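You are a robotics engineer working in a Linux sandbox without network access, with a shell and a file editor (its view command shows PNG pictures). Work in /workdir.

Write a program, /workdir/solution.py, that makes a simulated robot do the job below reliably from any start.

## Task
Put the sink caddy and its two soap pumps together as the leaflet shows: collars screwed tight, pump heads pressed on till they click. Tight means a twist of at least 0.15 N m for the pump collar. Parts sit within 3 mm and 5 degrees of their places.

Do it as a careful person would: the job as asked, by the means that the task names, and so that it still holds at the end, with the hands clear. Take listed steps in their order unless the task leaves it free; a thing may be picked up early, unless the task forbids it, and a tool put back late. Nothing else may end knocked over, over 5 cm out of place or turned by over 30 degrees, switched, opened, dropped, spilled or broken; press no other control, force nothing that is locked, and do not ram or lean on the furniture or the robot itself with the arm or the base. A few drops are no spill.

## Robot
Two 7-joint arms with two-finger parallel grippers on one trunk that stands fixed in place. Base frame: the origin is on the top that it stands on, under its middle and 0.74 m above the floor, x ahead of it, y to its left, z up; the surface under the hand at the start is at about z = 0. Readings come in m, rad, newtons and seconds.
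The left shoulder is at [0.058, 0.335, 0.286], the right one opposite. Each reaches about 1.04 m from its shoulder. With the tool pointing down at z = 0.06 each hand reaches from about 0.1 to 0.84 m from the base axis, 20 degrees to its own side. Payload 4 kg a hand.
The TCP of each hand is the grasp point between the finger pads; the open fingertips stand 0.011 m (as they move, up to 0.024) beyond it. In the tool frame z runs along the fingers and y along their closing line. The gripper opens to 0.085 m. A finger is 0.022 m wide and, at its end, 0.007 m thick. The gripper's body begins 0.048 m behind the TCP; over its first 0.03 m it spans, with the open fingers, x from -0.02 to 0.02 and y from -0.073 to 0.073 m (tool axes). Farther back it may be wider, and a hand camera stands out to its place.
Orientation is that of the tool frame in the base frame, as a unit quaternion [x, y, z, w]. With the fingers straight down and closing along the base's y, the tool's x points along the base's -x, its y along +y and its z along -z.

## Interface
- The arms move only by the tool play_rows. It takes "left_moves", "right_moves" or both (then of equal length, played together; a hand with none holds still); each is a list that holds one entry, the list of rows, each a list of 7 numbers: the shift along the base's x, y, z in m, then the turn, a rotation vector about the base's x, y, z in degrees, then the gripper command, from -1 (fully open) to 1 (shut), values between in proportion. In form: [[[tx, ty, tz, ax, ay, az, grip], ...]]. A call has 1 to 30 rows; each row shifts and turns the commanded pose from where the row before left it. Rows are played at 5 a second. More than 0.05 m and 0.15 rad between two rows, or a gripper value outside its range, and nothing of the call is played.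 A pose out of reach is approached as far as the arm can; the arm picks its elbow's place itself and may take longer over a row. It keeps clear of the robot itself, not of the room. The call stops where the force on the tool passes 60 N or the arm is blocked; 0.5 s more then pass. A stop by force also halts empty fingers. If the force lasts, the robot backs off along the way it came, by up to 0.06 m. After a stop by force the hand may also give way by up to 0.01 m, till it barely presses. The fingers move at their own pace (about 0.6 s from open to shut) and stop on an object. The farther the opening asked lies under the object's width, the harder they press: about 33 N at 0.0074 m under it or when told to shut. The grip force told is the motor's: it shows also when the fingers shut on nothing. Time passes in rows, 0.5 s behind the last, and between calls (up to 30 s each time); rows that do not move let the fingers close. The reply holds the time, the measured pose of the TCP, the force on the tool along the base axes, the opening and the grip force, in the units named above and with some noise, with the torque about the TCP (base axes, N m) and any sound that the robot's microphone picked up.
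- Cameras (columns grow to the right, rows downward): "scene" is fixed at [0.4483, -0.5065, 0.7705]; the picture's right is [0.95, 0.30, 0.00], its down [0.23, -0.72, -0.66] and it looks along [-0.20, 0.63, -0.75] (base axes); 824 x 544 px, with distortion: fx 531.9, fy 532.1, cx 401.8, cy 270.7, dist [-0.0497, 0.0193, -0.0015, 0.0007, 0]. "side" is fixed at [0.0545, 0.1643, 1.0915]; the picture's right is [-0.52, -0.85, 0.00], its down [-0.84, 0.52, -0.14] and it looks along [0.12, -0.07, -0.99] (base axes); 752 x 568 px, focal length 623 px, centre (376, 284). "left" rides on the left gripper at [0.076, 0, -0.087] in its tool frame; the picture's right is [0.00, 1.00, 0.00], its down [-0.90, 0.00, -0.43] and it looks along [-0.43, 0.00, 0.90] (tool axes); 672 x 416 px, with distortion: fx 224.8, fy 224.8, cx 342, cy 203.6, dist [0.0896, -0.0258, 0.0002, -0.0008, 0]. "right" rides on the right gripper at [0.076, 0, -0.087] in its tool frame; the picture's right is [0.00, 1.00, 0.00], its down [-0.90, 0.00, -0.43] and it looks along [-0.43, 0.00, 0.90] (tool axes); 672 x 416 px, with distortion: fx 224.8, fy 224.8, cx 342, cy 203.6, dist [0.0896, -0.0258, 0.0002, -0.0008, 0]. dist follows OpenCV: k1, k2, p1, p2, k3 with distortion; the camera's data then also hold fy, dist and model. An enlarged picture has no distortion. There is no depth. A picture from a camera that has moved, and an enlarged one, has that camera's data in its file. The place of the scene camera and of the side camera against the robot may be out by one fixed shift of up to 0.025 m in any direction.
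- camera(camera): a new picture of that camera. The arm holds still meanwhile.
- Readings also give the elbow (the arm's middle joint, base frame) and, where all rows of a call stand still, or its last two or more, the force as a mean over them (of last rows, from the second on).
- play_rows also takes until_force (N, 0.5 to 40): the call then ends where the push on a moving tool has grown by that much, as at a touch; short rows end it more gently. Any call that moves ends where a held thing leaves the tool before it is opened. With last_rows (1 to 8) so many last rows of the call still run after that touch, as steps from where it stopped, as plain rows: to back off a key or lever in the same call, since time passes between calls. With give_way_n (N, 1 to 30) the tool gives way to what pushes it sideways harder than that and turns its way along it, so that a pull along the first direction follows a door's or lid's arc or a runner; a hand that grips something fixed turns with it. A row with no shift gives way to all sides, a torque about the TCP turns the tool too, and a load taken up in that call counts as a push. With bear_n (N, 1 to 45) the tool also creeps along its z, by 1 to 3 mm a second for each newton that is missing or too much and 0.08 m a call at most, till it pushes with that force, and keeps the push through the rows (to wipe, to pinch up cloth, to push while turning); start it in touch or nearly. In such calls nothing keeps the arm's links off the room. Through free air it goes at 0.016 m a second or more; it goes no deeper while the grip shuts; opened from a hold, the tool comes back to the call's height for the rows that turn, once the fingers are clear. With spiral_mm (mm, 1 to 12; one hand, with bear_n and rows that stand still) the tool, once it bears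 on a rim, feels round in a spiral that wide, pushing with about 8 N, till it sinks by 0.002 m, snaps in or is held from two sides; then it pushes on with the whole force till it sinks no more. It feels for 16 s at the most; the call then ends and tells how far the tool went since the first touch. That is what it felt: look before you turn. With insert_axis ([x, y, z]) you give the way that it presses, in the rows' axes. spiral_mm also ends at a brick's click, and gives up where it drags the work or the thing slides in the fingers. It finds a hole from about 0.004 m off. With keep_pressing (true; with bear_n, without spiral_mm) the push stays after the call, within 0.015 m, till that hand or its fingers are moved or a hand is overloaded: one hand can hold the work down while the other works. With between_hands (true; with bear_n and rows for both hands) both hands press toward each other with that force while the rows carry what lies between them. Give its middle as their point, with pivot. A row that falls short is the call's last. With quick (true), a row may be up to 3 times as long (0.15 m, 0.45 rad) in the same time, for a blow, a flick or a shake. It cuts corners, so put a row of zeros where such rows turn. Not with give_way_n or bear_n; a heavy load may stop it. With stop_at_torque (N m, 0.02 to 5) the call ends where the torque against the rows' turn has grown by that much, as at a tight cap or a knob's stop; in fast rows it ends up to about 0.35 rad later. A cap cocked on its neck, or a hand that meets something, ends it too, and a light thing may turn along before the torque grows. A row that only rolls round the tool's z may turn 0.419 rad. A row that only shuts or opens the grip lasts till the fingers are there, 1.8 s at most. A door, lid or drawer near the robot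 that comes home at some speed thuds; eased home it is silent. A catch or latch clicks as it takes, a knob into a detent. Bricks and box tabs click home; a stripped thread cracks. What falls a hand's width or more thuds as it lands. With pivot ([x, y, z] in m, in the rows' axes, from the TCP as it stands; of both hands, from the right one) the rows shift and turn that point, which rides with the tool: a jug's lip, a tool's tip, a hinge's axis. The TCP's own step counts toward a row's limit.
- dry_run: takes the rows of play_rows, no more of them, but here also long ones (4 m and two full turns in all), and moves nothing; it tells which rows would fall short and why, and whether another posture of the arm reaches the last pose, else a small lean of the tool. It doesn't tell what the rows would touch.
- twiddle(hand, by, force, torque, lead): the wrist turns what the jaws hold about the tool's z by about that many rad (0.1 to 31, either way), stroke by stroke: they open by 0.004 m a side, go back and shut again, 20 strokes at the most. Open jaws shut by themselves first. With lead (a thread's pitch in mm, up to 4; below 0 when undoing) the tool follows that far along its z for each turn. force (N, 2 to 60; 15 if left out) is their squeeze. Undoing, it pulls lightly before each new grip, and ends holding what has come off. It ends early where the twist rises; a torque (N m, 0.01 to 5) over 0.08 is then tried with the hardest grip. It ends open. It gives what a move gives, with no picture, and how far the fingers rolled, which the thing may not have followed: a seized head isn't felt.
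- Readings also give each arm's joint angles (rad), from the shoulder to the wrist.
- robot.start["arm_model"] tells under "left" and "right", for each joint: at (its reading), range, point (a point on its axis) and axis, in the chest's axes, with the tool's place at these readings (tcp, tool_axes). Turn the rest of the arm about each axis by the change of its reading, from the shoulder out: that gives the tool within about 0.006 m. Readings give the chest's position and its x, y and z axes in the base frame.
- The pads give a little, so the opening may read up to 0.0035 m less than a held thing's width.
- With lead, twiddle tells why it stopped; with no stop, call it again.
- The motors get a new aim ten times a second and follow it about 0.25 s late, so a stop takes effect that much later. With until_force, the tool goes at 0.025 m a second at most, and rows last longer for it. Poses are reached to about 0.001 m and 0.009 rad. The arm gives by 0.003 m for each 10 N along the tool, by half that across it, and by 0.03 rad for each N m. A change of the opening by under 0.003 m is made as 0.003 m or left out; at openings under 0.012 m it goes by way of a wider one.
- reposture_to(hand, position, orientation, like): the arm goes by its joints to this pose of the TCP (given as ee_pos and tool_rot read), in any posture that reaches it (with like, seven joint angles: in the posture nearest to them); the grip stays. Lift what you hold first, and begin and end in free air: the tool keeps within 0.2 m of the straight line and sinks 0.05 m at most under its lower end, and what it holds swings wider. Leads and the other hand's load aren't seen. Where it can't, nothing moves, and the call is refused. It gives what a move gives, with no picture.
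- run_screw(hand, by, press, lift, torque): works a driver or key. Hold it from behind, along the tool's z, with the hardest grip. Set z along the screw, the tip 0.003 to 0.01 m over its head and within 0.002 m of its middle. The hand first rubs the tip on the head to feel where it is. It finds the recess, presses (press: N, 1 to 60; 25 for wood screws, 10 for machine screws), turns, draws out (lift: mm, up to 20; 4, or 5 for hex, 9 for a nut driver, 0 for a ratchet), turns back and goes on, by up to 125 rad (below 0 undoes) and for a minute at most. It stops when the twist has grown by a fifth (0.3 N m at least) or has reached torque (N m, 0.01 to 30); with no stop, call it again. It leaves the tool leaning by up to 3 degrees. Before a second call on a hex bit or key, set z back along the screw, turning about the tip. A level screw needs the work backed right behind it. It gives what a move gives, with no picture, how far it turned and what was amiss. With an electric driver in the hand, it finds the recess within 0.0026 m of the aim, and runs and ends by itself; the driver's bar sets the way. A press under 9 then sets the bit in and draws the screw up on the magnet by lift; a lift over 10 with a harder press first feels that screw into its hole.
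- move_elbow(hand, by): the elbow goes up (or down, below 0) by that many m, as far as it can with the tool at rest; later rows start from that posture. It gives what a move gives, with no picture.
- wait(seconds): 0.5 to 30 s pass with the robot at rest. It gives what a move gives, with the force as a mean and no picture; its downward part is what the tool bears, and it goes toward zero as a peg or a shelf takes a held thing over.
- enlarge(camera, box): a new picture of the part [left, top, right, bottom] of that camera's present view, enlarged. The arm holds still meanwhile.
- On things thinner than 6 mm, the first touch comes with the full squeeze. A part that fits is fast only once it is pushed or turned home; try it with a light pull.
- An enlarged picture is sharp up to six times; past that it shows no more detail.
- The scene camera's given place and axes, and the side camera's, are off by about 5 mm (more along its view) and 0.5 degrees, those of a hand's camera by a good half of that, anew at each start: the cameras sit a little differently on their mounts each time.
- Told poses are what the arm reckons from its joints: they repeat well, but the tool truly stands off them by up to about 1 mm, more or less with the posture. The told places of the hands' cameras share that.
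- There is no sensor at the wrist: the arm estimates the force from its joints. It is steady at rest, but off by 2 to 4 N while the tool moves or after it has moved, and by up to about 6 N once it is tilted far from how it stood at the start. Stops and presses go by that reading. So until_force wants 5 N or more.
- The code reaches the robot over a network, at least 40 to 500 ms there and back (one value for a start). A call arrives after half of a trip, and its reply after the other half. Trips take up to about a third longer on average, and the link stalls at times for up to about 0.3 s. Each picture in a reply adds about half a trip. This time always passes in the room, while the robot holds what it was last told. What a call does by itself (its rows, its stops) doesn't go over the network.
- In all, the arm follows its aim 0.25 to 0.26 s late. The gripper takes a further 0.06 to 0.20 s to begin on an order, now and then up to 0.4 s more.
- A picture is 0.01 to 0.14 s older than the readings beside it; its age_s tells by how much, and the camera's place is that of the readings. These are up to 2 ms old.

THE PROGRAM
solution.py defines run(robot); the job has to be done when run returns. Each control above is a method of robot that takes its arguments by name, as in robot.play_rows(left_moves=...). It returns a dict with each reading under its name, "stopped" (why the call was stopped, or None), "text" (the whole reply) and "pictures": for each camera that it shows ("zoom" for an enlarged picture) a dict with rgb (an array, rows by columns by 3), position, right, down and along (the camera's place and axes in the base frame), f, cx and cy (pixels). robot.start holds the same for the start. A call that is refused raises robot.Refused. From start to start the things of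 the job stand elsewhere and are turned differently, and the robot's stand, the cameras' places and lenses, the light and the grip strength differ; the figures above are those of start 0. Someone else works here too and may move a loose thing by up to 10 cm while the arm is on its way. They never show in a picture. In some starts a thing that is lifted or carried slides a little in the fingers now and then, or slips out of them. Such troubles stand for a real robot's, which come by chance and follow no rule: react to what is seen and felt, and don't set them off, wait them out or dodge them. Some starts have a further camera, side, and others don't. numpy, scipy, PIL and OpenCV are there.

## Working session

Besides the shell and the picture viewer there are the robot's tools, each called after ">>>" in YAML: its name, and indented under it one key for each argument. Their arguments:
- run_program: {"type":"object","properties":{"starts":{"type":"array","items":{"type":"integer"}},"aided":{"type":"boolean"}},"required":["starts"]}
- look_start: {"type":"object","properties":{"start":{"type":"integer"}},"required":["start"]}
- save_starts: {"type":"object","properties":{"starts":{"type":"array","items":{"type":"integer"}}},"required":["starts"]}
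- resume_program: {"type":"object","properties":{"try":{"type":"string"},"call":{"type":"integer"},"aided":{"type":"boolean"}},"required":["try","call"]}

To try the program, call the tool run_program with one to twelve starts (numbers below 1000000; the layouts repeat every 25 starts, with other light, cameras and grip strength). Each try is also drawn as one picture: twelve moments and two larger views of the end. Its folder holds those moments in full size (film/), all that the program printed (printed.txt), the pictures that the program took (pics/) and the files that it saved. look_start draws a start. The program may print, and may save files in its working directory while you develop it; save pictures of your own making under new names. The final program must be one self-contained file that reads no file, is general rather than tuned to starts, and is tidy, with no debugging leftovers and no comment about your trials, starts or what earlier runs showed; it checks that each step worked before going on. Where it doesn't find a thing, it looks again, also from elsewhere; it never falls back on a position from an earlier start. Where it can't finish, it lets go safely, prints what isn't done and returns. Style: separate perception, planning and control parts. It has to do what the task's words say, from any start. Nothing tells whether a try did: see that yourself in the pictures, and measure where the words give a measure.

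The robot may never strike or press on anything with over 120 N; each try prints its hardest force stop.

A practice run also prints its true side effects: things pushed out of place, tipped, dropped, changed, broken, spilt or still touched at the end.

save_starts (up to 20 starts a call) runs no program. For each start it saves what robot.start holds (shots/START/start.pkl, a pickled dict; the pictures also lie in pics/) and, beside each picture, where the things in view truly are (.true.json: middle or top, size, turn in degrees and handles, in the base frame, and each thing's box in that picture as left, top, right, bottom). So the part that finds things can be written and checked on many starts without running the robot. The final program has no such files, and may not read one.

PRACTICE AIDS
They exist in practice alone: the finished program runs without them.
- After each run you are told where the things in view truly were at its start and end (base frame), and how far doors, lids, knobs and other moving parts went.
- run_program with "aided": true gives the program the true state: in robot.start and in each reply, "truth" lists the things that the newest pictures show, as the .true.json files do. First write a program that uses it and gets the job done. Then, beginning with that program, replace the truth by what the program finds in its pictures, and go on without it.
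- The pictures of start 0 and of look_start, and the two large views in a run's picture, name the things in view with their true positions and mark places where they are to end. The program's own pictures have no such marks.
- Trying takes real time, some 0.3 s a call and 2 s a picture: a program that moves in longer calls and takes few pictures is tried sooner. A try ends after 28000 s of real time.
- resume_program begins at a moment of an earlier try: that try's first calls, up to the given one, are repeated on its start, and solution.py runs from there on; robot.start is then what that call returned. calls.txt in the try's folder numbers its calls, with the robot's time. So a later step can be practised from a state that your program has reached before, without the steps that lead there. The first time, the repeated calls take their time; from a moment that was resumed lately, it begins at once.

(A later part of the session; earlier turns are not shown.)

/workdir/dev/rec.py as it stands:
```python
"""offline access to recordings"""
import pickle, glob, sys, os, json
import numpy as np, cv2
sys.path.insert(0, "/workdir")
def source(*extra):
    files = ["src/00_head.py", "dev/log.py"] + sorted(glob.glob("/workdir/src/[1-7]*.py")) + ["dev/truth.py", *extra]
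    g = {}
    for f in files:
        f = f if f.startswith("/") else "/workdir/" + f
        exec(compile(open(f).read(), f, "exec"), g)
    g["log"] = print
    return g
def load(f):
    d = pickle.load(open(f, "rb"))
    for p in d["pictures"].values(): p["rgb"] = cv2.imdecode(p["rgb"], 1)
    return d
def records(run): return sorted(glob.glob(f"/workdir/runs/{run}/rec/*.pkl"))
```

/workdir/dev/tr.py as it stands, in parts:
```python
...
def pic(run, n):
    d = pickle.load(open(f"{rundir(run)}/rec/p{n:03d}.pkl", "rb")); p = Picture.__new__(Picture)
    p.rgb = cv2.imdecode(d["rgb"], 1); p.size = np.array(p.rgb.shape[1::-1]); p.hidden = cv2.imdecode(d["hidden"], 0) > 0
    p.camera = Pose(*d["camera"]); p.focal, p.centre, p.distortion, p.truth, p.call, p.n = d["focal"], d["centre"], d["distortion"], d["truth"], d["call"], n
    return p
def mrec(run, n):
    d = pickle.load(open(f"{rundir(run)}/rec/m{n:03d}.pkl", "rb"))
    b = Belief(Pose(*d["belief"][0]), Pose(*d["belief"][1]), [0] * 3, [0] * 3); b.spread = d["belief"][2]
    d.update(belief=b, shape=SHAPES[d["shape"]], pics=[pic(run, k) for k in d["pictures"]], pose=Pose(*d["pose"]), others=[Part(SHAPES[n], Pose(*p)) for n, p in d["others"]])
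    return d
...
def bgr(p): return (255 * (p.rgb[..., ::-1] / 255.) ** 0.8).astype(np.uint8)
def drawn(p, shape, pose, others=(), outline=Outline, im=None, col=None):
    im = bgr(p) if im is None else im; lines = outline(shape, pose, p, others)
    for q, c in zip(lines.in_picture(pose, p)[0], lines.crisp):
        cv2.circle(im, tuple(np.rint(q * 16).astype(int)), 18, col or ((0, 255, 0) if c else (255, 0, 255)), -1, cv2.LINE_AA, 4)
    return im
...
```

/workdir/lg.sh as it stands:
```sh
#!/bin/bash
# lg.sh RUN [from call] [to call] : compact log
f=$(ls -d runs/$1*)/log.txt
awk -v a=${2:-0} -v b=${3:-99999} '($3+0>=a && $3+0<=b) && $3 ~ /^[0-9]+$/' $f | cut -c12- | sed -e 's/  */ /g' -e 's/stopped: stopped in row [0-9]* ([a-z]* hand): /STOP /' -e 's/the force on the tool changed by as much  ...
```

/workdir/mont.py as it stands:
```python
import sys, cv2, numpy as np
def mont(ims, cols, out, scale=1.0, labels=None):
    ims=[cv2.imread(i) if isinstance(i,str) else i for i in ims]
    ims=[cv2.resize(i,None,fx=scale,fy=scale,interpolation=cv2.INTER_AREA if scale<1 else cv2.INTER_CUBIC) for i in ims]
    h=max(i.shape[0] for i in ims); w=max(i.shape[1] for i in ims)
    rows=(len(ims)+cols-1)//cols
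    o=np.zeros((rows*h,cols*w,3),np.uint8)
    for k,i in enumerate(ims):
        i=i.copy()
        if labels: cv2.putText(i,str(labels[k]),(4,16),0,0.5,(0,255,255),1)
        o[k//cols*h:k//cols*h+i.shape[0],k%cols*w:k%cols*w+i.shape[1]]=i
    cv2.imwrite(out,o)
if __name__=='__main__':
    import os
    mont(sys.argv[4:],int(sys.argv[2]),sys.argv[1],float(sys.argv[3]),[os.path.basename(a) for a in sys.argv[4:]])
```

```bash
cd /workdir && W=150 ./lg.sh 025_start52 125 145; echo; W=150 ./lg.sh 025_start56 621 630; echo;  W=150 ./lg.sh 025_start58 636 650; echo; W=150 ./lg.sh 025_start57 198 212
```

```text
 125 186 DROP barrel [ 0.3322 -0.4232 0.1721]
 128 189 TRUTH pump barrel [ 0.307 -0.696 0.072] 0
 129 191 SHUT right play_rows 0.0296 0.0 [ 0.325 -0.4044 0.296 ] [ 0.325 -0.4045 0.2958] [1.2, 1.4, 1.7] t: 190.6
 129 191 PRINT Setback: the barrel slipped out of the right hand.
 134 198 scan p050 right [ 0.292 -0.4187 0.2957]
 135 198 m071 bear_out barrel sup ['0.65'] change -0.7 -0.3 1.4 -0.2 -0.5 0.0 err -19.8 275.7 1.7 yaw 0.0 tilt 0.6/0
 135 198 carved 8 (array([1., 0., 0.]), np.float64(0.73))
 135 198 STEP barrel for the amber bottle
 135 198 STEP barrel for the green bottle
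 136 201 dock get barrel right [ 0.3081 -0.6973 0.0173] tilt 0 cost 0.1
 139 206 m072 measure barrel sup ['0.76'] change 0.7 0.7 0.0 -0.2 -0.0 -0.0 err 0.3 -0.7 -0.7 yaw 0.0 tilt 0.2/0
 142 210 m073 measure barrel sup ['0.75', '0.71'] change -0.1 -0.1 0.6 -0.2 0.4 -0.0 err 0.4 -0.5 -0.1 yaw 0.0 tilt 0.6/0

 621 1054 HEARD ['heard: thud']
 621 1054 DROP head [ 0.2927 -0.6632 0.2026]
 624 1056 TRUTH pump head [ 0.259 -0.559 0.161] 1
 625 1058 SHUT right play_rows 0.0647 0.0 [ 0.3033 -0.6687 0.2333] [ 0.3033 -0.6687 0.2332] [1.4, 0.3, -0.7] t: 1058.5
 625 1058 PRINT Setback: the head slipped out of the right hand.
 628 1063 scan p138 right [ 0.3033 -0.6688 0.2332]
 629 1063 m177 bear_out head sup ['0.53'] change -0.8 1.6 -0.1 -0.1 -0.0 7.4 true tilt 82 centre err [ 3.3514 -7.3896 -10.7093]
 629 1063 m178 bear_out head sup ['0.21'] change 0.8 -6.0 -0.1 0.0 0.0 4.9 true tilt 82 centre err [ 4.1996 -13.4037 -11.2524]
 629 1063 m179 bear_out head sup ['0.18'] change 1.6 -4.5 -0.0 0.0 -0.0 1.8 true tilt 82 centre err [ 4.9594 -11.9281 -11.1874]
 629 1063 m180 bear_out head sup ['0.21'] change 0.8 -6.0 -0.2 0.0 0.0 2.9 true tilt 82 centre err [ 4.1292 -13.3978 -11.3028]
 629 1063 m181 bear_out head sup ['0.25'] change 1.8 -4.1 -0.1 0.0 0.0 -3.8 true tilt 82 centre err [ 5.1793 -11.5376 -11.2524]
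 629 1063 m182 bear_out head sup ['0.24'] change 1.8 -4.1 -0.1 0.0 -0.0 -12.0 true tilt 82 centre err [ 5.1771 -11.5196 -11.2813]
 629 1063 m183 bear_out head sup ['0.21'] change 0.8 -5.9 -0.0 -0.0 0.0 2.2 true tilt 82 centre err [ 4.1877 -13.2824 -11.1506]
 629 1063 m184 bear_out head sup ['0.21'] change 1.8 -4.1 -0.1 0.0 0.0 -9.5 true tilt 82 centre err [ 5.1717 -11.4968 -11.2468]
 629 1063 m185 bear_out head sup ['0.18'] change 0.8 -5.9 -0.1 -0.0 0.0 3.2 true tilt 82 centre err [ 4.1756 -13.2436 -11.245 ]
 629 1063 m186 bear_out head sup ['0.24'] change 0.8 -6.0 -0.0 0.0 -0.0 5.8 true tilt 82 centre err [ 4.1668 -13.3727 -11.1839]
 629 1063 m187 bear_out head sup ['0.22'] change 0.9 -4.9 -0.2 0.0 0.0 0.4 true tilt 82 centre err [ 4.2156 -12.3213 -11.3768]
 629 1063 m188 bear_out head sup ['0.22'] change 1.0 -5.9 -0.1 -0.0 -0.0 0.9 true tilt 82 centre err [ 4.3139 -13.2968 -11.2553]
 629 1063 m189 bear_out head sup ['0.17'] change 0.2 -3.0 -0.1 -0.0 -0.0 5.4 true tilt 82 centre err [ 3.5689 -10.4242 -11.2881]
 629 1063 m190 bear_out head sup ['0.14'] change 4.0 0.2 0.0 -0.0 -0.0 -0.5 true tilt 82 centre err [ 7.3066 -7.2201 -11.1073]
 629 1063 m191 bear_out head sup ['0.17'] change 2.1 -2.5 -0.0 -0.0 -0.0 1.6 true tilt 82 centre err [ 6.3795 -8.5242 -11.1591]
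 629 1063 m192 bear_out head sup ['0.13'] change -0.5 -3.9 -0.1 0.0 -0.0 2.8 true tilt 82 centre err [ 6.5132 -9.7805 -11.2615]
 629 1063 m193 bear_out head sup ['0.16'] change 0.1 -3.8 0.1 0.0 -0.0 -0.5 true tilt 82 centre err [ 7.1598 -7.2747 -11.0662]
 629 1063 m194 bear_out head sup ['0.14'] change -3.8 -1.5 -0.1 -0.0 -0.0 1.1 true tilt 82 centre err [ 6.5511 -9.8812 -11.248 ]
 629 1063 m195 bear_out head sup ['0.11'] change -4.7 2.5 0.0 -0.0 0.0 -0.3 true tilt 82 centre err [ 6.1894 -11.8651 -11.1497]
 629 1063 m196 bear_out head sup ['0.12'] change -2.1 4.5 -0.1 -0.0 -0.0 -11.8 true tilt 82 centre err [ 5.4484 -11.9042 -11.2038]
 629 1063 m197 bear_out head sup ['0.17'] change -1.9 2.8 0.0 0.0 0.0 7.9 true tilt 82 centre err [ 6.4224 -8.8609 -11.1419]
 629 1063 m198 bear_out head sup ['0.18'] change -0.2 3.4 -0.0 0.0 0.0 1.2 true tilt 82 centre err [ 6.4134 -8.9796 -11.1523]
 629 1063 m199 bear_out head sup ['0.19'] change 0.2 3.5 0.0 -0.0 -0.0 -2.1 true tilt 82 centre err [ 6.8389 -7.6217 -11.1167]
 629 1063 m200 bear_out head sup ['0.17'] change 3.7 1.5 -0.1 -0.0 0.0 9.4 true tilt 82 centre err [ 6.4944 -9.8982 -11.2486]
 629 1063 m201 bear_out head sup ['0.16'] change 3.4 0.2 0.0 0.0 0.0 -2.1 true tilt 82 centre err [ 6.4116 -8.9472 -11.1328]
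 629 1063 m202 bear_out head sup ['0.19'] change -5.2 -1.2 -0.2 -0.6 -0.2 10.4 true tilt 82 centre err [ 3.3002 -12.7676 -10.7437]
 629 1063 m203 bear_out head sup ['0.18'] change 0.2 -2.6 0.1 0.4 0.2 3.9 true tilt 82 centre err [ 5.845 -6.4832 -10.5034]
 629 1063 m204 bear_out head sup ['0.14'] change -3.4 4.0 -0.1 -0.2 0.0 9.1 true tilt 82 centre err [ 3.047 -12.6499 -10.6239]
 629 1063 m205 bear_out head sup ['0.16'] change -1.8 -2.0 0.1 0.2 -0.1 6.2 true tilt 82 centre err [ 5.5427 -5.9 -10.512 ]
 629 1063 m206 bear_out head sup ['0.19'] change 0.7 1.1 -0.0 0.1 -0.3 -0.1 true tilt 82 centre err [ 3.0166 -8.688 -10.5978]
 629 1063 m207 bear_out head sup ['0.16'] change 2.2 2.1 -0.1 -2.2 0.2 2.4 true tilt 82 centre err [ 3.4319 -10.4231 -10.6223]
 629 1063 m208 bear_out head sup ['0.17'] change -3.7 0.9 0.1 -1.2 -0.0 6.9 true tilt 82 centre err [ 5.0697 -3.9973 -10.4422]
 629 1063 m209 bear_out head sup ['0.24'] change -0.7 0.7 -0.0 0.9 0.2 -4.5 true tilt 82 centre err [ 3.8524 -6.5514 -10.5716]
 629 1063 m210 bear_out head sup ['0.18'] change 1.8 -4.5 -0.2 0.1 -0.2 6.7 true tilt 82 centre err [ 1.5689 -11.8458 -10.7378]
 629 1063 m211 bear_out head sup ['0.48'] change -0.0 0.1 -0.2 -0.3 -0.2 31.5 true tilt 82 centre err [ 3.3465 -7.3055 -10.8064]
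 629 1063 m212 bear_out head sup ['0.48'] change 0.0 0.1 -0.2 -0.1 -0.1 1.7 true tilt 82 centre err [ 3.3325 -7.2859 -10.7925]
 629 1063 m213 bear_out head sup ['0.48'] change 0.1 0.1 -0.2 0.2 -0.2 -28.0 true tilt 82 centre err [ 3.3025 -7.2584 -10.7746]
 629 1063 m214 bear_out head sup ['0.21'] change 0.7 0.5 -0.1 1.1 0.1 3.3 true tilt 82 centre err [ 4.0367 -7.9713 -10.6463]
 629 1063 m215 bear_out head sup ['0.19'] change 1.7 -1.8 -0.1 -0.1 0.0 -4.9 true tilt 82 centre err [ 3.238 -9.8973 -10.642 ]
 629 1063 m216 bear_out head sup ['0.33'] change 0.3 -0.1 0.1 -0.4 -0.0 25.9 true tilt 82 centre err [ 3.5599 -7.5981 -10.487 ]
 629 1063 m217 bear_out head sup ['0.52'] change 0.0 0.0 -0.2 -0.1 -0.1 4.7 true tilt 82 centre err [ 3.3543 -7.3751 -10.7496]
 629 1063 m218 bear_out head sup ['0.51'] change 0.0 0.0 -0.2 0.3 -0.1 -25.1 true tilt 82 centre err [ 3.3478 -7.3688 -10.7483]
 629 1063 m219 bear_out head sup ['0.15'] change -6.3 -2.7 -0.2 0.1 0.1 -6.2 true tilt 82 centre err [ 4.0913 -14.2261 -10.7469]
 629 1063 m220 bear_out head sup ['0.17'] change -1.5 -0.6 -0.1 0.0 -0.5 1.6 true tilt 82 centre err [ 4.3123 -8.7109 -10.6784]
 629 1063 m221 bear_out head sup ['0.12'] change -3.7 3.4 -0.1 -0.0 0.1 -0.6 true tilt 82 centre err [ 3.4091 -12.4217 -10.6535]
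 629 1063 m222 bear_out head sup ['0.13'] change -1.8 -2.0 0.0 -0.1 -0.0 10.2 true tilt 82 centre err [ 5.6555 -6.0406 -10.5442]
 629 1063 m223 bear_out head sup ['0.22'] change 0.7 2.9 -0.2 -0.2 0.0 12.4 true tilt 82 centre err [ 3.3945 -10.4042 -10.7186]
 629 1063 m224 bear_out head sup ['0.24'] change 2.5 2.1 -0.1 -0.1 -0.1 -17.0 true tilt 82 centre err [ 2.9766 -10.5861 -10.6216]
 629 1063 m225 bear_out head sup ['0.22'] change -1.9 3.6 0.2 -1.1 -0.3 -6.7 true tilt 82 centre err [ 7.3865 -6.6253 -10.3978]
 629 1063 carved 13 (array([1., 0., 0.]), np.float64(0.6800000000000002))
 629 1063 STEP head for the green bottle
 629 1063 PRINT Setback: no hand can get at the head for the green bottle.
 629 1063 FAILED head for the green bottle
 629 1063 STEP cup
 630 1077 dock get cup right [ 0.3148 -0.3581 0.0002] tilt 0 cost 2.1

 636 1123 DROP head [ 0.1554 -0.0912 0.168 ]
 639 1126 TRUTH pump head [0.141 0.061 0.161] 1
 640 1128 SHUT right play_rows 0.0372 0.0 [ 0.1614 -0.0918 0.1982] [ 0.1613 -0.0918 0.1981] [0.0, 1.5, 2.0] t: 1127.7
 640 1128 PRINT Setback: the head slipped out of the right hand.
 646 1135 scan p142 right [ 0.1621 -0.0931 0.2499]
 647 1135 m209 bear_out head sup ['0.23'] change -4.3 -0.2 -5.6 -0.1 -0.1 0.5 err -1.6 -154.2 -7.3 yaw 0.2 tilt 0.2/1
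 648 1135 m210 bear_out head sup ['0.77'] change 2.2 -1.4 -0.2 -0.0 -0.0 3.4 err -0.1 -1.3 -0.2 yaw -0.6 tilt 0.0/0
 648 1135 m211 bear_out head sup ['0.62'] change -0.0 0.0 -0.2 -0.0 -0.0 -1.4 err -0.1 -1.3 -0.2 yaw -140.4 tilt 0.0/0
 648 1135 m212 bear_out head sup ['0.55'] change -0.0 -0.0 -0.2 -0.0 -0.0 -1.8 err -0.1 -1.3 -0.2 yaw -110.8 tilt 0.0/0
 648 1135 m213 bear_out head sup ['0.57'] change -0.0 0.0 -0.2 -0.0 0.0 0.4 err -0.1 -1.3 -0.2 yaw -78.6 tilt 0.0/0
 648 1135 m214 bear_out head sup ['0.57'] change -0.0 -0.0 -0.2 -0.0 -0.0 3.7 err -0.1 -1.3 -0.2 yaw -45.3 tilt 0.0/0
 648 1135 m215 bear_out head sup ['0.66'] change -0.0 -0.0 -0.2 -0.0 0.0 -1.4 err -0.1 -1.3 -0.2 yaw -20.4 tilt 0.0/0
 648 1135 m216 bear_out head sup ['0.77'] change 0.0 -0.0 -0.2 -0.0 -0.0 -11.6 err -0.1 -1.3 -0.2 yaw -0.6 tilt 0.0/0
 648 1135 m217 bear_out head sup ['0.60'] change -0.0 -0.0 -0.2 -0.0 -0.0 -0.1 err -0.1 -1.3 -0.2 yaw 40.9 tilt 0.0/0
 648 1135 m218 bear_out head sup ['0.57'] change -0.0 -0.0 -0.2 -0.0 -0.0 -0.4 err -0.1 -1.3 -0.2 yaw 70.6 tilt 0.0/0
 648 1135 m219 bear_out head sup ['0.55'] change -0.0 -0.0 -0.2 -0.0 -0.0 -2.3 err -0.1 -1.3 -0.2 yaw 98.7 tilt 0.0/0
 648 1135 m220 bear_out head sup ['0.56'] change 0.0 0.0 -0.2 -0.0 -0.0 0.9 err -0.1 -1.3 -0.2 yaw 131.9 tilt 0.0/0
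 648 1135 m221 bear_out head sup ['0.57'] change -0.0 0.0 -0.2 -0.0 0.0 -4.0 err -0.1 -1.3 -0.2 yaw 157.0 tilt 0.0/0
 648 1135 m222 bear_out head sup ['0.57'] change -0.0 -0.0 -0.2 -0.0 -0.0 2.0 err -0.1 -1.3 -0.2 yaw -167.0 tilt 0.0/0
 648 1135 m223 bear_out head sup ['0.39'] change -1.2 2.2 0.1 0.0 -0.0 2.6 err -1.3 0.9 0.1 yaw -73.7 tilt 180.0/0
 648 1135 m224 bear_out head sup ['0.39'] change 0.4 2.4 -0.0 0.0 0.0 2.7 err -0.9 1.0 -0.0 yaw 121.3 tilt 180.0/0
 648 1135 m225 bear_out head sup ['0.31'] change 1.2 2.1 0.1 -0.0 -0.0 2.7 err -1.3 0.8 0.1 yaw -91.9 tilt 180.0/0
 648 1135 m226 bear_out head sup ['0.32'] change 2.1 1.2 0.1 -0.0 -0.0 0.4 err -1.3 0.8 0.1 yaw -129.6 tilt 180.0/0
 648 1135 m227 bear_out head sup ['0.31'] change 2.5 -0.0 0.2 -0.0 0.0 -2.4 err -1.3 0.8 0.2 yaw -13.4 tilt 180.0/0
 648 1135 m228 bear_out head sup ['0.31'] change 2.1 -1.2 0.0 -0.0 -0.0 2.6 err -1.3 0.8 0.0 yaw -43.4 tilt 180.0/0
 648 1135 m229 bear_out head sup ['0.35'] change 1.2 -2.1 0.1 -0.0 0.0 -0.3 err -1.3 0.8 0.1 yaw 167.0 tilt 180.0/0
 648 1135 m230 bear_out head sup ['0.36'] change 0.0 -2.4 0.1 -0.0 0.0 -0.5 err -1.3 0.8 0.1 yaw 173.0 tilt 180.0/0
 648 1135 m231 bear_out head sup ['0.36'] change -1.2 -2.1 0.1 -0.0 0.0 4.2 err -1.3 0.8 0.1 yaw -104.1 tilt 180.0/0
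 648 1135 m232 bear_out head sup ['0.36'] change -2.2 -1.2 0.1 -0.0 0.0 3.7 err -1.3 0.9 0.1 yaw -55.0 tilt 180.0/0
 648 1135 m233 bear_out head sup ['0.39'] change -2.5 0.1 0.1 -0.0 0.0 0.2 err -1.2 0.9 0.1 yaw -141.7 tilt 180.0/0
 648 1135 m234 bear_out head sup ['0.54'] change -2.1 1.3 0.2 0.0 -0.0 -11.8 err -1.3 0.8 0.2 yaw -125.5 tilt 180.0/0
 648 1135 m235 bear_out head sup ['0.23'] change 0.3 1.3 -0.0 0.6 -0.2 5.8 err -1.3 -0.7 0.6 yaw -132.7 tilt 82.3/0
 648 1135 m236 bear_out head sup ['0.21'] change 0.3 0.4 0.0 -0.1 -0.2 0.8 err -0.6 -1.2 0.6 yaw -108.2 tilt 82.4/0
 648 1135 m237 bear_out head sup ['0.19'] change 0.6 0.1 -0.0 0.0 0.2 -1.3 err -0.6 -1.0 0.6 yaw -80.3 tilt 82.8/0
 648 1135 m238 bear_out head sup ['0.13'] change 0.5 -2.1 -0.0 -0.1 0.1 0.5 err -0.1 0.9 0.6 yaw -48.5 tilt 82.7/0
 648 1135 m239 bear_out head sup ['0.17'] change 1.6 -2.3 -0.1 0.2 0.6 -1.8 err -2.3 0.4 0.5 yaw -20.7 tilt 83.2/0
 648 1135 m240 bear_out head sup ['0.33'] change -7.2 -1.6 -0.0 -0.1 -0.0 -0.9 err 3.7 5.0 0.6 yaw 10.0 tilt 82.5/0
 648 1135 m241 bear_out head sup ['0.16'] change 0.5 -2.0 0.1 0.2 -0.2 5.3 err -2.2 -1.3 0.6 yaw 46.5 tilt 82.4/0
 648 1135 m242 bear_out head sup ['0.17'] change -6.0 -1.4 0.1 -1.2 -0.0 2.5 err -3.2 4.1 0.6 yaw 72.5 tilt 82.6/0
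 648 1135 m243 bear_out head sup ['0.21'] change -7.3 0.3 0.1 -0.2 -0.1 4.4 err -5.3 3.9 0.7 yaw 105.3 tilt 82.5/0
 648 1135 m244 bear_out head sup ['0.14'] change -5.7 0.2 0.1 -0.1 -0.2 8.1 err -5.6 0.2 0.6 yaw 138.9 tilt 82.4/0
 648 1135 m245 bear_out head sup ['0.16'] change -5.0 1.6 -0.0 0.1 0.1 -3.4 err -5.4 -1.2 0.6 yaw 157.7 tilt 82.6/0
 648 1135 m246 bear_out head sup ['0.14'] change 0.3 2.0 -0.0 -0.1 0.1 0.7 err -1.3 0.3 0.6 yaw -168.4 tilt 82.6/0
 648 1135 m247 bear_out head sup ['0.22'] change -1.8 -1.2 -0.0 0.0 0.0 -3.4 err -1.7 0.1 0.5 yaw -142.4 tilt 82.6/0
 648 1135 m248 bear_out head sup ['0.18'] change -7.2 0.7 0.0 -0.6 0.1 -1.1 err -4.5 4.4 0.6 yaw -110.6 tilt 82.7/0
 648 1135 m249 bear_out head sup ['0.16'] change -6.2 0.9 0.0 -0.1 0.0 2.4 err -5.8 1.4 0.6 yaw -76.7 tilt 82.6/0
 648 1135 m250 bear_out head sup ['0.14'] change -4.3 2.0 0.0 -0.1 0.1 -2.9 err -4.8 -0.4 0.6 yaw -51.9 tilt 82.6/0
 648 1135 m251 bear_out head sup ['0.22'] change 0.2 2.0 0.0 -0.2 0.4 4.5 err -1.3 0.3 0.6 yaw -14.6 tilt 82.9/0
 648 1135 m252 bear_out head sup ['0.20'] change 0.2 1.5 0.1 -0.1 0.1 4.0 err -1.5 -0.7 0.6 yaw 14.9 tilt 82.6/0
 648 1135 m253 bear_out head sup ['0.21'] change 0.5 2.5 0.0 0.1 -0.2 -1.7 err -2.6 -1.4 0.6 yaw 39.4 tilt 82.3/0
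 648 1135 m254 bear_out head sup ['0.18'] change 0.8 0.0 0.0 -0.0 -0.2 4.6 err -0.7 -0.7 0.6 yaw 75.5 tilt 82.4/0
 648 1135 m255 bear_out head sup ['0.13'] change 0.3 0.3 -0.0 -0.1 0.1 4.3 err -0.5 -1.5 0.5 yaw 105.2 tilt 82.7/0
 648 1135 m256 bear_out head sup ['0.15'] change 1.6 -3.2 0.1 0.1 -0.0 -6.4 err -2.4 1.4 0.6 yaw 124.7 tilt 82.5/0
 648 1135 m257 bear_out head sup ['0.13'] change -0.7 -2.3 0.0 0.1 -0.1 -3.5 err -1.2 0.8 0.6 yaw 157.5 tilt 82.4/0
 648 1135 m258 bear_out head sup ['0.18'] change -4.8 -1.5 0.0 -0.5 -0.0 -0.6 err -0.1 3.8 0.6 yaw -170.0 tilt 82.5/0
 648 1135 carved 17 (array([1., 0., 0.]), np.float64(0.73))
 648 1135 STEP head for the green bottle
 648 1135 PRINT Setback: no hand can get at the head for the green bottle.
 648 1135 FAILED head for the green bottle
 648 1135 STEP cup
 649 1151 dock get cup right [ 0.2973 0.0395 -0.0007] tilt 0 cost 0.2

 198 239 HEARD ['heard: thud']
 198 239 DROP barrel [-0.0124 -0.6339 0.1573]
 199 241 HEARD ['heard: thud, thud']
 201 241 TRUTH pump barrel [ 0.255 -0.511 0.072] 0
 202 243 SHUT right play_rows 0.03 0.0 [-0.0135 -0.6324 0.2828] [-0.0135 -0.6324 0.2828] [-0.4, 0.6, 1.0] t: 242.9
 202 243 PRINT Setback: the barrel slipped out of the right hand.
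 207 249 scan p088 right [-0.0122 -0.6317 0.2957]
 208 249 m106 bear_out barrel sup ['0.51'] change 0.6 -0.7 -0.3 -0.0 0.6 -0.0 err -269.5 -117.7 -0.1 yaw 0.0 tilt 0.6/0
 208 249 carved 12 (array([1., 0., 0.]), np.float64(0.6900000000000002))
 208 249 STEP barrel for the amber bottle
 208 249 STEP barrel for the green bottle
 209 253 dock get barrel right [ 0.2553 -0.5106 0.018 ] tilt -15 cost 0.7
 212 256 m107 measure barrel sup ['0.80'] change 1.2 -0.8 -0.4 -0.4 -0.6 0.0 err -0.7 1.5 -0.4 yaw 0.0 tilt 0.7/0
```

```bash
cd /workdir/dev && cat > v.py <<'EOF'
"""python3 v.py RUN:m12 RUN:p5 ... -> tmp/m1.png"""
from tr import *
ims, labels = [], []
for a in sys.argv[1:]:
    run, k = a.split(":"); run = run if "_" in run else sorted(glob.glob(f"/workdir/runs/*_start{run}"))[-1].split("/")[-1]
    n = int(k[1:])
    if k[0] == "m":
        d = mrec(run, n); p = d["pics"][-1]; ims.append(drawn(p, d["shape"], d["pose"], d["others"])); labels.append("%s %s %.2f p%d" % (a, d["shape"].name, d["support"], p.n))
    else: ims.append(bgr(pic(run, n))); labels.append(a)
mont(ims, 3 if len(ims) > 4 else 2, "/workdir/tmp/m1.png", 0.75 if len(ims) > 4 else 1, labels)
EOF
python3 v.py 52:m71 57:m106 56:m177 58:m210
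```

```text
(no output)
```

View /workdir/tmp/m1.png

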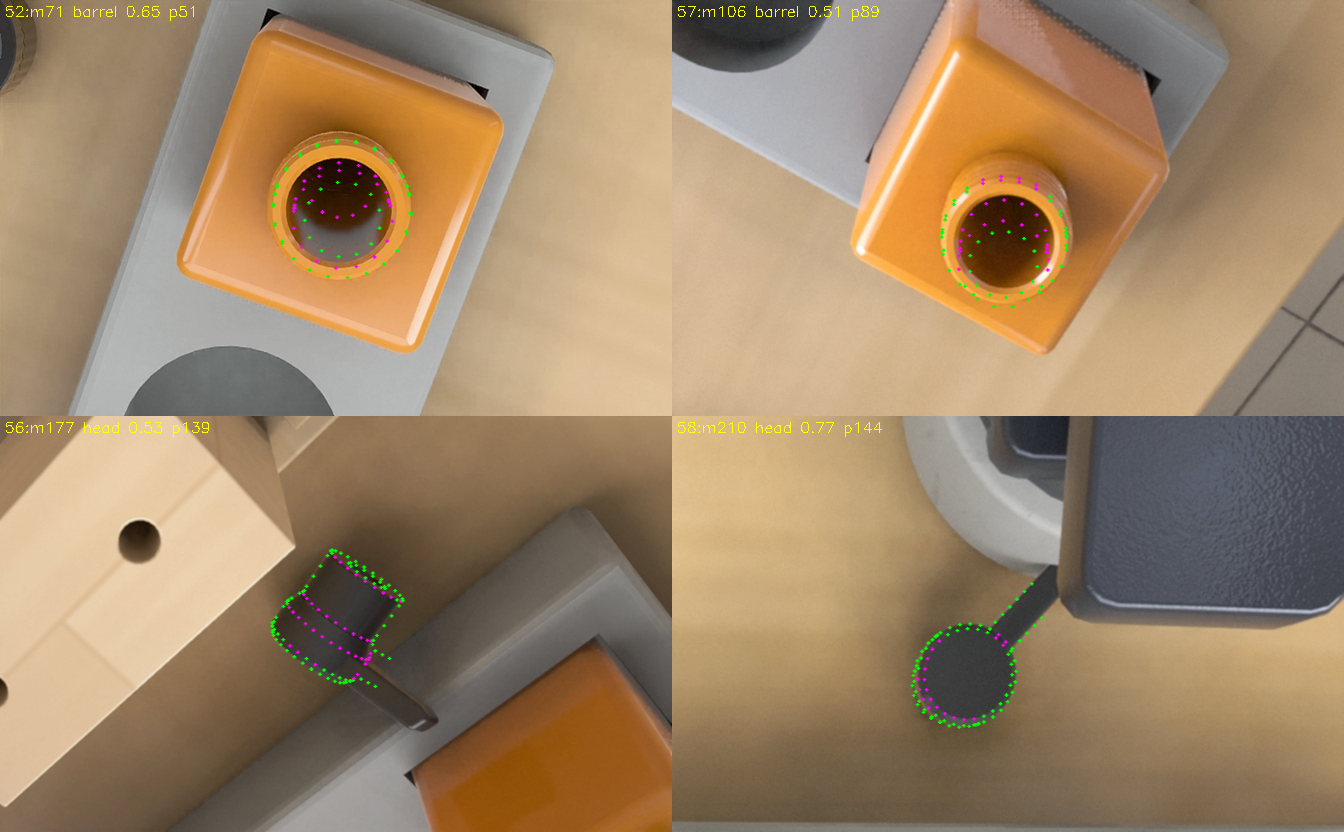

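```bash
cd /workdir && cat > lq.sh <<'EOF'
#!/bin/bash
# quiet log: no weak bear_out lines, no routes
W=${W:-140} ./lg.sh "$@" | awk '!/route |HEARD|SHUT/ { if ($0 ~ /bear_out/) { match($0, /\[.[0-9.]+/); s = substr($0, RSTART + 2, RLENGTH - 2); if (s + 0 <= 0.5 || $1 == last) next; last = $1 } print }'
EOF
chmod +x lq.sh; ./lq.sh 025_start50 431 630 | cut -c1-130
```

```text
 431 608 DROP collar [0.3424 0.208 0.1781]
 434 611 TRUTH pump collar [0.098 0.074 0.015] 0
 435 613 PRINT Setback: the collar slipped out of the right hand.
 438 617 scan p167 right [0.3402 0.2103 0.2089]
 440 617 m170 bear_out collar sup ['0.56'] change 2.0 2.9 0.3 0.0 0.0 0.0 true tilt 180 centre err [-0.8725 -0.7596 0.3206]
 440 617 carved 29 (array([1., 0., 0.]), np.float64(0.74))
 440 617 STEP collar for the green bottle
 441 624 dock get collar right [0.4691 0.1002 0.0003] tilt -0 cost 1.0
 444 627 m185 measure collar sup ['0.63'] change -0.8 -0.9 1.1 -0.0 -0.0 -0.0 true tilt 180 centre err [-1.9529 -0.2061 1.4282]
 447 630 m186 measure collar sup ['0.62', '0.66'] change 0.3 -0.3 1.6 -0.0 0.0 0.0 true tilt 180 centre err [-1.5176 -0.2279 2.983
 452 638 grip collar 0.0327
 454 640 dock put collar right [0.3753 0.0914 0.1081] tilt -0 cost 0.8
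 459 645 m187 measure green bottle sup ['0.82'] change 1.0 -0.1 -0.7 -0.1 0.1 0.3 err -1.2 0.2 1.3 yaw -0.1 tilt 0.2/0
 460 645 m188 measure plunger sup ['0.75'] change 0.9 0.0 -0.1 0.1 -0.3 0.0 err -0.6 -0.2 -2.0 yaw 0.0 tilt 0.1/0
 463 649 m189 measure green bottle sup ['0.83', '0.57'] change 0.1 -0.0 -0.3 0.0 0.1 -0.0 err -1.2 0.2 1.0 yaw -0.2 tilt 0.3/0
 464 649 m190 measure plunger sup ['0.76', '0.59'] change -0.0 0.0 -0.3 0.1 0.1 -0.0 err -0.7 -0.2 -2.7 yaw 0.0 tilt 0.3/0
 465 649 m191 measure_held collar sup ['0.57'] change -0.1 0.0 -0.4 -0.0 -0.1 0.0 true tilt 180 centre err [-0.8795 0.422 3.6083]
 465 649 m192 measure_held collar sup ['0.56'] change 0.1 0.0 -0.8 -0.0 -0.3 0.0 true tilt 180 centre err [-0.7048 0.341 3.9405]
 469 658 STOP touch {'until_force': 6.0} [0.373 0.0922 0.1597] F [2.3, -0.2, 3.4]
 469 658 lower (0.059, 0.018) {'step': 0.003} left 21.8
 474 663 m193 measure green bottle sup ['0.77'] change 0.0 0.1 -0.4 0.0 0.1 0.1 err -1.2 -0.9 0.6 yaw -0.1 tilt 0.3/0
 475 663 m194 measure plunger sup ['0.77'] change 0.1 0.0 0.0 -0.0 -0.1 0.0 err -0.8 -0.1 -3.0 yaw 0.0 tilt 0.2/0
 478 666 m195 measure green bottle sup ['0.77', '0.58'] change 0.0 -0.1 0.4 0.0 0.0 -0.3 err -1.3 -0.8 1.0 yaw -0.4 tilt 0.3/0
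 479 666 m196 measure plunger sup ['0.77', '0.61'] change -0.2 -0.2 0.5 0.0 -0.0 0.0 err -0.6 -0.2 -2.1 yaw 0.0 tilt 0.2/0
 480 666 m197 measure_held collar sup ['0.55'] change 0.1 0.0 -0.1 -0.0 -0.1 -0.0 true tilt 180 centre err [-0.5576 0.4858 3.7249]
 480 666 m198 measure_held collar sup ['0.57'] change 0.4 0.0 -0.3 -0.0 -1.6 -0.0 true tilt 180 centre err [-0.3215 0.3594 3.8985]
 484 676 lower (0.059, 0.018) {'step': 0.003} left 21.6
 489 680 m199 measure green bottle sup ['0.78'] change -0.1 0.1 -0.4 0.0 -0.0 0.3 err -1.2 -0.9 0.6 yaw -0.1 tilt 0.3/0
 490 680 m200 measure plunger sup ['0.80'] change -0.0 0.2 -0.0 0.0 -0.0 0.0 err -0.7 -0.2 -2.5 yaw 0.0 tilt 0.2/0
 493 684 m201 measure green bottle sup ['0.79', '0.58'] change -0.0 -0.0 0.3 0.0 -0.0 -0.1 err -1.2 -0.8 0.9 yaw -0.2 tilt 0.3/0
 494 684 m202 measure plunger sup ['0.71', '0.62'] change -0.2 0.3 -0.3 -1.1 -0.1 0.0 err -1.0 -0.2 -2.6 yaw 0.0 tilt 1.1/0
 495 684 m203 measure_held collar sup ['0.55'] change 0.1 -0.0 -0.1 -0.0 -0.1 -0.0 true tilt 180 centre err [-0.7556 -0.2159 3.162
 495 684 m204 measure_held collar sup ['0.57'] change 0.4 -0.0 -0.3 0.0 -1.5 0.0 true tilt 180 centre err [-0.5229 -0.345 3.345 ]
 499 693 STOP touch {'until_force': 6.0} [0.374 0.0916 0.1599] F [1.5, 0.5, 2.2]
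 499 693 lower (0.059, 0.018) {'step': 0.003} left 22.2
 504 698 m205 measure green bottle sup ['0.80'] change -0.0 -0.0 -0.2 -0.0 -0.0 0.1 err -1.1 -0.8 0.7 yaw -0.1 tilt 0.3/0
 505 698 m206 measure plunger sup ['0.78'] change -0.4 -0.0 -0.1 0.2 -1.0 -0.0 err -0.6 0.6 -2.8 yaw 0.0 tilt 0.2/0
 508 701 m207 measure green bottle sup ['0.79', '0.59'] change 0.1 -0.2 0.3 0.0 -0.0 -0.6 err -1.2 -0.6 1.1 yaw -0.7 tilt 0.3/0
 509 701 m208 measure plunger sup ['0.77', '0.57'] change -0.1 -0.2 0.4 0.0 -0.2 -0.0 err -0.4 0.6 -2.1 yaw 0.0 tilt 0.0/0
 510 701 m209 measure_held collar sup ['0.58'] change 0.0 0.0 -0.0 0.0 -0.0 0.0 true tilt 180 centre err [-0.4021 0.7759 3.4061]
 510 701 m210 measure_held collar sup ['0.57'] change 0.1 0.0 -0.1 0.0 -0.0 0.0 true tilt 180 centre err [-0.3771 0.7673 3.4513]
 514 708 STOP touch {'until_force': 6.0} [0.3725 0.0924 0.1962] F [0.7, 0.6, 1.9]
 514 708 lower (0.059, 0.018) {'step': 0.003} left 58.0
 519 712 m211 measure green bottle sup ['0.80'] change 0.1 0.3 -0.4 0.0 0.0 0.6 err -1.3 -1.0 0.7 yaw -0.1 tilt 0.3/0
 520 712 m212 measure plunger sup ['0.78'] change 0.5 0.3 -0.0 0.1 0.2 -0.0 err -0.9 -0.2 -2.4 yaw 0.0 tilt 0.2/0
 523 716 m213 measure green bottle sup ['0.74', '0.57'] change 0.1 -0.2 0.3 -0.0 0.0 -0.6 err -1.3 -0.8 1.0 yaw -0.7 tilt 0.3/0
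 524 716 m214 measure plunger sup ['0.61', '0.64'] change -0.1 -0.3 0.8 -0.3 0.5 0.0 err -0.7 -0.1 -1.4 yaw 0.0 tilt 0.7/0
 525 716 m215 measure_held collar sup ['0.57'] change 0.0 -0.0 -0.1 0.0 -0.0 -0.0 true tilt 180 centre err [-0.4581 0.5608 3.6587]
 525 716 m216 measure_held collar sup ['0.57'] change 0.1 -0.0 -0.1 0.0 -0.0 0.0 true tilt 180 centre err [-0.4378 0.5495 3.694 ]
 529 723 STOP touch {'until_force': 6.0} [0.3753 0.0909 0.1958] F [-0.5, 0.7, 2.0]
 529 723 lower (0.059, 0.018) {'step': 0.003} left 56.9
 534 727 m217 measure green bottle sup ['0.83'] change 0.1 -0.0 -0.5 0.0 0.0 0.6 err -1.4 -0.7 0.5 yaw -0.1 tilt 0.4/0
 535 727 m218 measure plunger sup ['0.78'] change -0.2 -0.4 -0.1 0.1 -0.7 0.0 err -1.4 -0.2 -1.9 yaw 0.0 tilt 0.2/0
 538 730 m219 measure green bottle sup ['0.85', '0.50'] change 0.0 -0.0 -0.0 -0.0 -0.0 -0.1 err -1.4 -0.7 0.5 yaw -0.2 tilt 0.4/0
 539 730 m220 measure plunger sup ['0.77', '0.68'] change 0.1 -0.1 0.4 -0.0 0.0 -0.0 err -1.3 -0.2 -1.5 yaw 0.0 tilt 0.2/0
 540 730 m221 measure_held collar sup ['0.56'] change 0.0 -0.0 -0.0 -0.0 -0.0 -0.0 true tilt 180 centre err [-0.1135 0.1771 4.1994
 540 730 m222 measure_held collar sup ['0.57'] change 0.2 -0.0 -0.1 -0.0 -1.5 -0.0 true tilt 180 centre err [0.0564 0.0976 4.223 ]
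 544 737 STOP touch {'until_force': 6.0} [0.371 0.093 0.1962] F [1.2, 1.1, 3.6]
 544 737 lower (0.059, 0.018) {'step': 0.003} left 57.5
 546 739 dock put collar right [ 0.38 -0.08 0. ] tilt 0 cost 0.1
 549 742 m223 measure_held collar sup ['0.62'] change 0.0 0.0 0.0 0.0 -0.0 0.0 true tilt 180 centre err [-0.2082 -0.0931 3.7882]
 549 742 m224 measure_held collar sup ['0.60'] change 0.2 0.0 -0.1 0.0 -1.4 0.0 true tilt 180 centre err [-0.0401 -0.1859 3.8593]
 551 747 STOP touch {'until_force': 6.0} [ 0.3804 -0.0799 0.0346] F [1.0, -0.5, 1.9]
 554 751 PRINT Setback: the collar for the green bottle does not go in.
 554 751 STEP collar for the green bottle
 555 754 dock get collar left [ 0.38 -0.08 0. ] tilt 0 cost 0.3
 561 771 m225 measure collar sup ['0.48'] change 0.5 -2.2 0.5 -0.0 -0.0 0.0 true tilt 180 centre err [-0.4615 -2.225 0.5049]
 564 774 m226 measure collar sup ['0.55', '0.62'] change -0.1 -0.3 2.5 -0.0 0.0 0.0 true tilt 180 centre err [-0.2795 -1.9318 2.95
 569 782 grip collar 0.0327
 571 785 dock put collar left [0.3737 0.0919 0.1078] tilt 0 cost 0.9
 576 792 m227 measure green bottle sup ['0.83'] change -1.1 0.4 0.8 0.0 -0.1 0.1 err -0.4 -1.3 1.3 yaw -0.1 tilt 0.3/0
 577 792 m228 measure plunger sup ['0.75'] change -0.4 0.3 -0.2 -0.2 -0.1 -0.0 err -0.7 -0.9 -0.9 yaw 0.0 tilt 0.2/0
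 580 795 m229 measure green bottle sup ['0.82', '0.69'] change -0.1 -0.0 -0.0 -0.0 -0.1 -0.0 err -0.3 -1.3 1.3 yaw -0.1 tilt 0.2/0
 581 795 m230 measure plunger sup ['0.62', '0.65'] change 0.0 0.1 -0.1 0.3 -0.2 -0.0 err -0.5 -1.0 -1.0 yaw 0.0 tilt 0.3/0
 582 795 m231 measure_held collar sup ['0.50'] change 0.2 -0.1 -0.1 0.0 0.0 0.0 true tilt 180 centre err [-0.3331 -1.2661 2.6285]
 582 795 m232 measure_held collar sup ['0.54'] change -0.2 0.0 1.3 -0.0 -0.8 -0.0 true tilt 180 centre err [-0.3687 -1.7031 1.2153
 586 804 STOP touch {'until_force': 6.0} [0.3745 0.0905 0.1602] F [-0.8, 1.1, 1.0]
 586 804 lower (0.059, 0.018) {'step': 0.003} left 19.7
 587 806 short left [0.375 0.0904 0.16 ] [ 0.845 0.384 0.264 1.915 -0.133 0.853 -1.772] {}
 588 806 short left [0.3754 0.0903 0.1595] [ 0.843 0.387 0.262 1.911 -0.131 0.855 -1.765] {}
 588 806 PRINT Setback: the left arm was stopped: it fell short of its aim.
 589 808 short left [0.374 0.0926 0.1868] [ 0.853 0.344 0.272 1.868 -0.108 0.948 -1.782] {}
 591 810 STEP collar for the green bottle
 591 810 dock put collar left [0.3746 0.0909 0.1083] tilt -0 cost 0.9
 596 814 m233 measure green bottle sup ['0.85'] change -0.7 0.0 0.4 0.1 0.0 -0.0 err 0.3 -0.4 1.7 yaw -0.2 tilt 0.2/0
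 597 814 m234 measure plunger sup ['0.74'] change -1.6 1.1 -0.2 -0.1 -0.4 -0.0 err 0.2 -1.3 -0.7 yaw 0.0 tilt 0.2/0
 600 818 m235 measure green bottle sup ['0.84', '0.72'] change 0.1 -0.0 0.2 0.1 -0.0 -0.2 err 0.2 -0.3 1.9 yaw -0.4 tilt 0.2/0
 601 818 m236 measure plunger sup ['0.74', '0.64'] change -0.2 -0.0 -0.2 -0.1 -0.1 -0.0 err 0.2 -1.3 -0.8 yaw 0.0 tilt 0.1/0
 602 818 m237 measure_held collar sup ['0.51'] change 0.1 -0.0 -0.3 0.0 0.0 -0.0 true tilt 180 centre err [ 0.1196 -1.1892 3.1848]
 602 818 m238 measure_held collar sup ['0.54'] change -0.3 0.1 1.2 -0.0 -0.6 -0.0 true tilt 180 centre err [ 0.0831 -1.6289 1.7438
 606 827 STOP touch {'until_force': 6.0} [0.3746 0.0927 0.16 ] F [-1.6, 1.3, 1.5]
 606 827 lower (0.059, 0.018) {'step': 0.003} left 19.6
 607 828 short left [0.3753 0.0916 0.1597] [ 0.831 0.387 0.251 1.909 -0.126 0.859 -1.768] {}
 608 829 short left [0.3755 0.0913 0.1595] [ 0.831 0.386 0.251 1.913 -0.127 0.855 -1.768] {}
 608 829 PRINT Setback: the left arm was stopped: it fell short of its aim.
 609 831 short left [0.3753 0.092 0.1872] [ 0.841 0.34 0.26 1.871 -0.108 0.939 -1.785] {}
 611 833 STEP collar for the green bottle
 611 833 dock put collar left [0.3741 0.0927 0.1085] tilt -0 cost 0.9
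 616 837 m239 measure green bottle sup ['0.83'] change -0.5 -0.4 0.2 -0.0 -0.1 0.3 err -0.2 -0.5 2.1 yaw -0.1 tilt 0.2/0
 617 837 m240 measure plunger sup ['0.77'] change -0.2 -0.1 -0.2 0.1 0.2 -0.0 err -0.1 -0.8 -0.8 yaw 0.0 tilt 0.2/0
 620 840 m241 measure green bottle sup ['0.72', '0.64'] change 0.1 0.4 -0.8 0.0 -0.1 0.2 err -0.6 -0.6 1.3 yaw 0.1 tilt 0.1/0
 621 840 m242 measure plunger sup ['0.60', '0.67'] change 0.2 -0.1 0.5 -0.4 -0.1 0.0 err -0.3 -0.8 -1.1 yaw 0.0 tilt 0.4/0
 622 840 m243 measure_held collar sup ['0.50'] change 0.1 -0.0 -0.2 0.0 0.1 -0.0 true tilt 179 centre err [-0.3331 -0.4186 2.6062]
 622 840 m244 measure_held collar sup ['0.52'] change -0.2 0.0 0.8 -0.0 -0.6 0.0 true tilt 179 centre err [-0.3719 -0.6888 1.5745]
 626 849 lower (0.059, 0.018) {'step': 0.003} left 20.2
 627 851 short left [0.3759 0.0907 0.1596] [ 0.822 0.384 0.239 1.915 -0.124 0.846 -1.773] {}
 628 852 short left [0.3765 0.0902 0.1587] [ 0.822 0.389 0.239 1.909 -0.124 0.852 -1.773] {}
 628 852 PRINT Setback: the left arm was stopped: it fell short of its aim.
 628 852 FAILED collar for the green bottle
 629 853 short left [0.3751 0.092 0.1857] [ 0.834 0.346 0.25 1.869 -0.103 0.941 -1.792] {}
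```

```bash
cd /workdir && ./lq.sh 025_start51 390 565 | grep -E "collar|PRINT|lower|twid|scan" | grep -v measure_held | cut -c1-130 | head -40; cd dev; python3 v.py 50:m170 50:m185 50:m186 50:m225 50:m191 50:m226
```

```text
 390 545 DROP collar [ 0.3767 -0.3199 0.0877]
 393 548 TRUTH pump collar [ 0.294 -0.681 0.015] 0
 394 549 PRINT Setback: the collar slipped out of the left hand.
 399 555 scan p132 left [ 0.3758 -0.3137 0.1705]
 407 564 scan p138 right [ 0.2381 -0.3953 0.3397]
 408 564 m162 bear_out collar sup ['0.60'] change -2.1 1.0 0.1 -0.0 -0.0 -0.0 true tilt 180 centre err [2.8471 2.6125 0.091 ]
 408 564 STEP collar for the green bottle
 409 570 dock get collar left [ 0.4119 -0.2594 0.0001] tilt 30 cost 0.9
 413 579 m177 measure collar sup ['0.50'] change -1.7 -4.1 -0.0 -0.0 0.0 -0.0 true tilt 180 centre err [ 0.1219 -0.878 0.0774]
 416 581 m178 measure collar sup ['0.51', '0.56'] change 0.0 0.0 -0.5 -0.0 0.0 0.0 true tilt 180 centre err [ 0.1493 -0.8339 -0.37
 416 581 m179 measure collar sup ['0.57'] change -0.1 0.3 -0.5 0.0 -0.0 -0.0 true tilt 180 centre err [ 0.1402 -0.5985 -0.3823]
 421 589 grip collar 0.0328
 423 591 dock put collar left [ 0.2381 -0.4176 0.1074] tilt 30 cost 1.7
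 438 610 lower (0.059, 0.018) {'step': 0.003} left 23.7
 453 626 lower (0.059, 0.018) {'step': 0.003} left 23.9
 468 639 lower (0.059, 0.018) {'step': 0.003} left 60.6
 482 653 lower (0.059, 0.018) {'step': 0.003} left 24.2
 497 666 lower (0.059, 0.018) {'step': 0.003} left 60.7
 511 677 lower (0.059, 0.018) {'step': 0.003} left 60.2
 512 678 dock put collar left [ 0.32 -0.29 0. ] tilt 30 cost 0.7
 520 689 PRINT Setback: the collar for the green bottle does not go in.
 520 689 STEP collar for the green bottle
 521 692 dock get collar right [ 0.2951 -0.6815 0.0002] tilt -15 cost 0.8
 527 705 m208 measure collar sup ['0.69'] change 0.7 0.2 0.7 -0.0 -0.0 -0.0 err 0.7 0.1 0.8 yaw 0.0 tilt 0.0/0
 530 708 m209 measure collar sup ['0.63', '0.74'] change -0.0 -0.2 -0.2 -0.0 0.1 0.0 err 0.5 0.1 0.6 yaw 0.0 tilt 0.1/0
 535 715 grip collar 0.0332
 537 718 dock put collar right [ 0.2371 -0.4238 0.1069] tilt -15 cost 2.4
 552 734 lower (0.059, 0.018) {'step': 0.003} left 18.2
 556 739 lower (0.012, -0.006) {'step': 0.002} left -0.2
 560 743 m216 measure collar sup ['0.72'] change -0.1 0.1 0.1 -0.1 0.1 -0.0 err -0.2 -0.2 -0.0 yaw 0.0 tilt 0.1/0
 562 745 confirm collar for the green bottle [-0.0954 0.7553 9.888 ] yaw -140.1
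 562 745 PRINT Setback: no hand can turn the collar for the green bottle.
 562 745 STEP collar for the green bottle
 562 745 PRINT Setback: no hand can turn the collar for the green bottle.
 562 745 STEP collar for the green bottle
 562 745 PRINT Setback: no hand can turn the collar for the green bottle.
 562 745 FAILED collar for the green bottle
```

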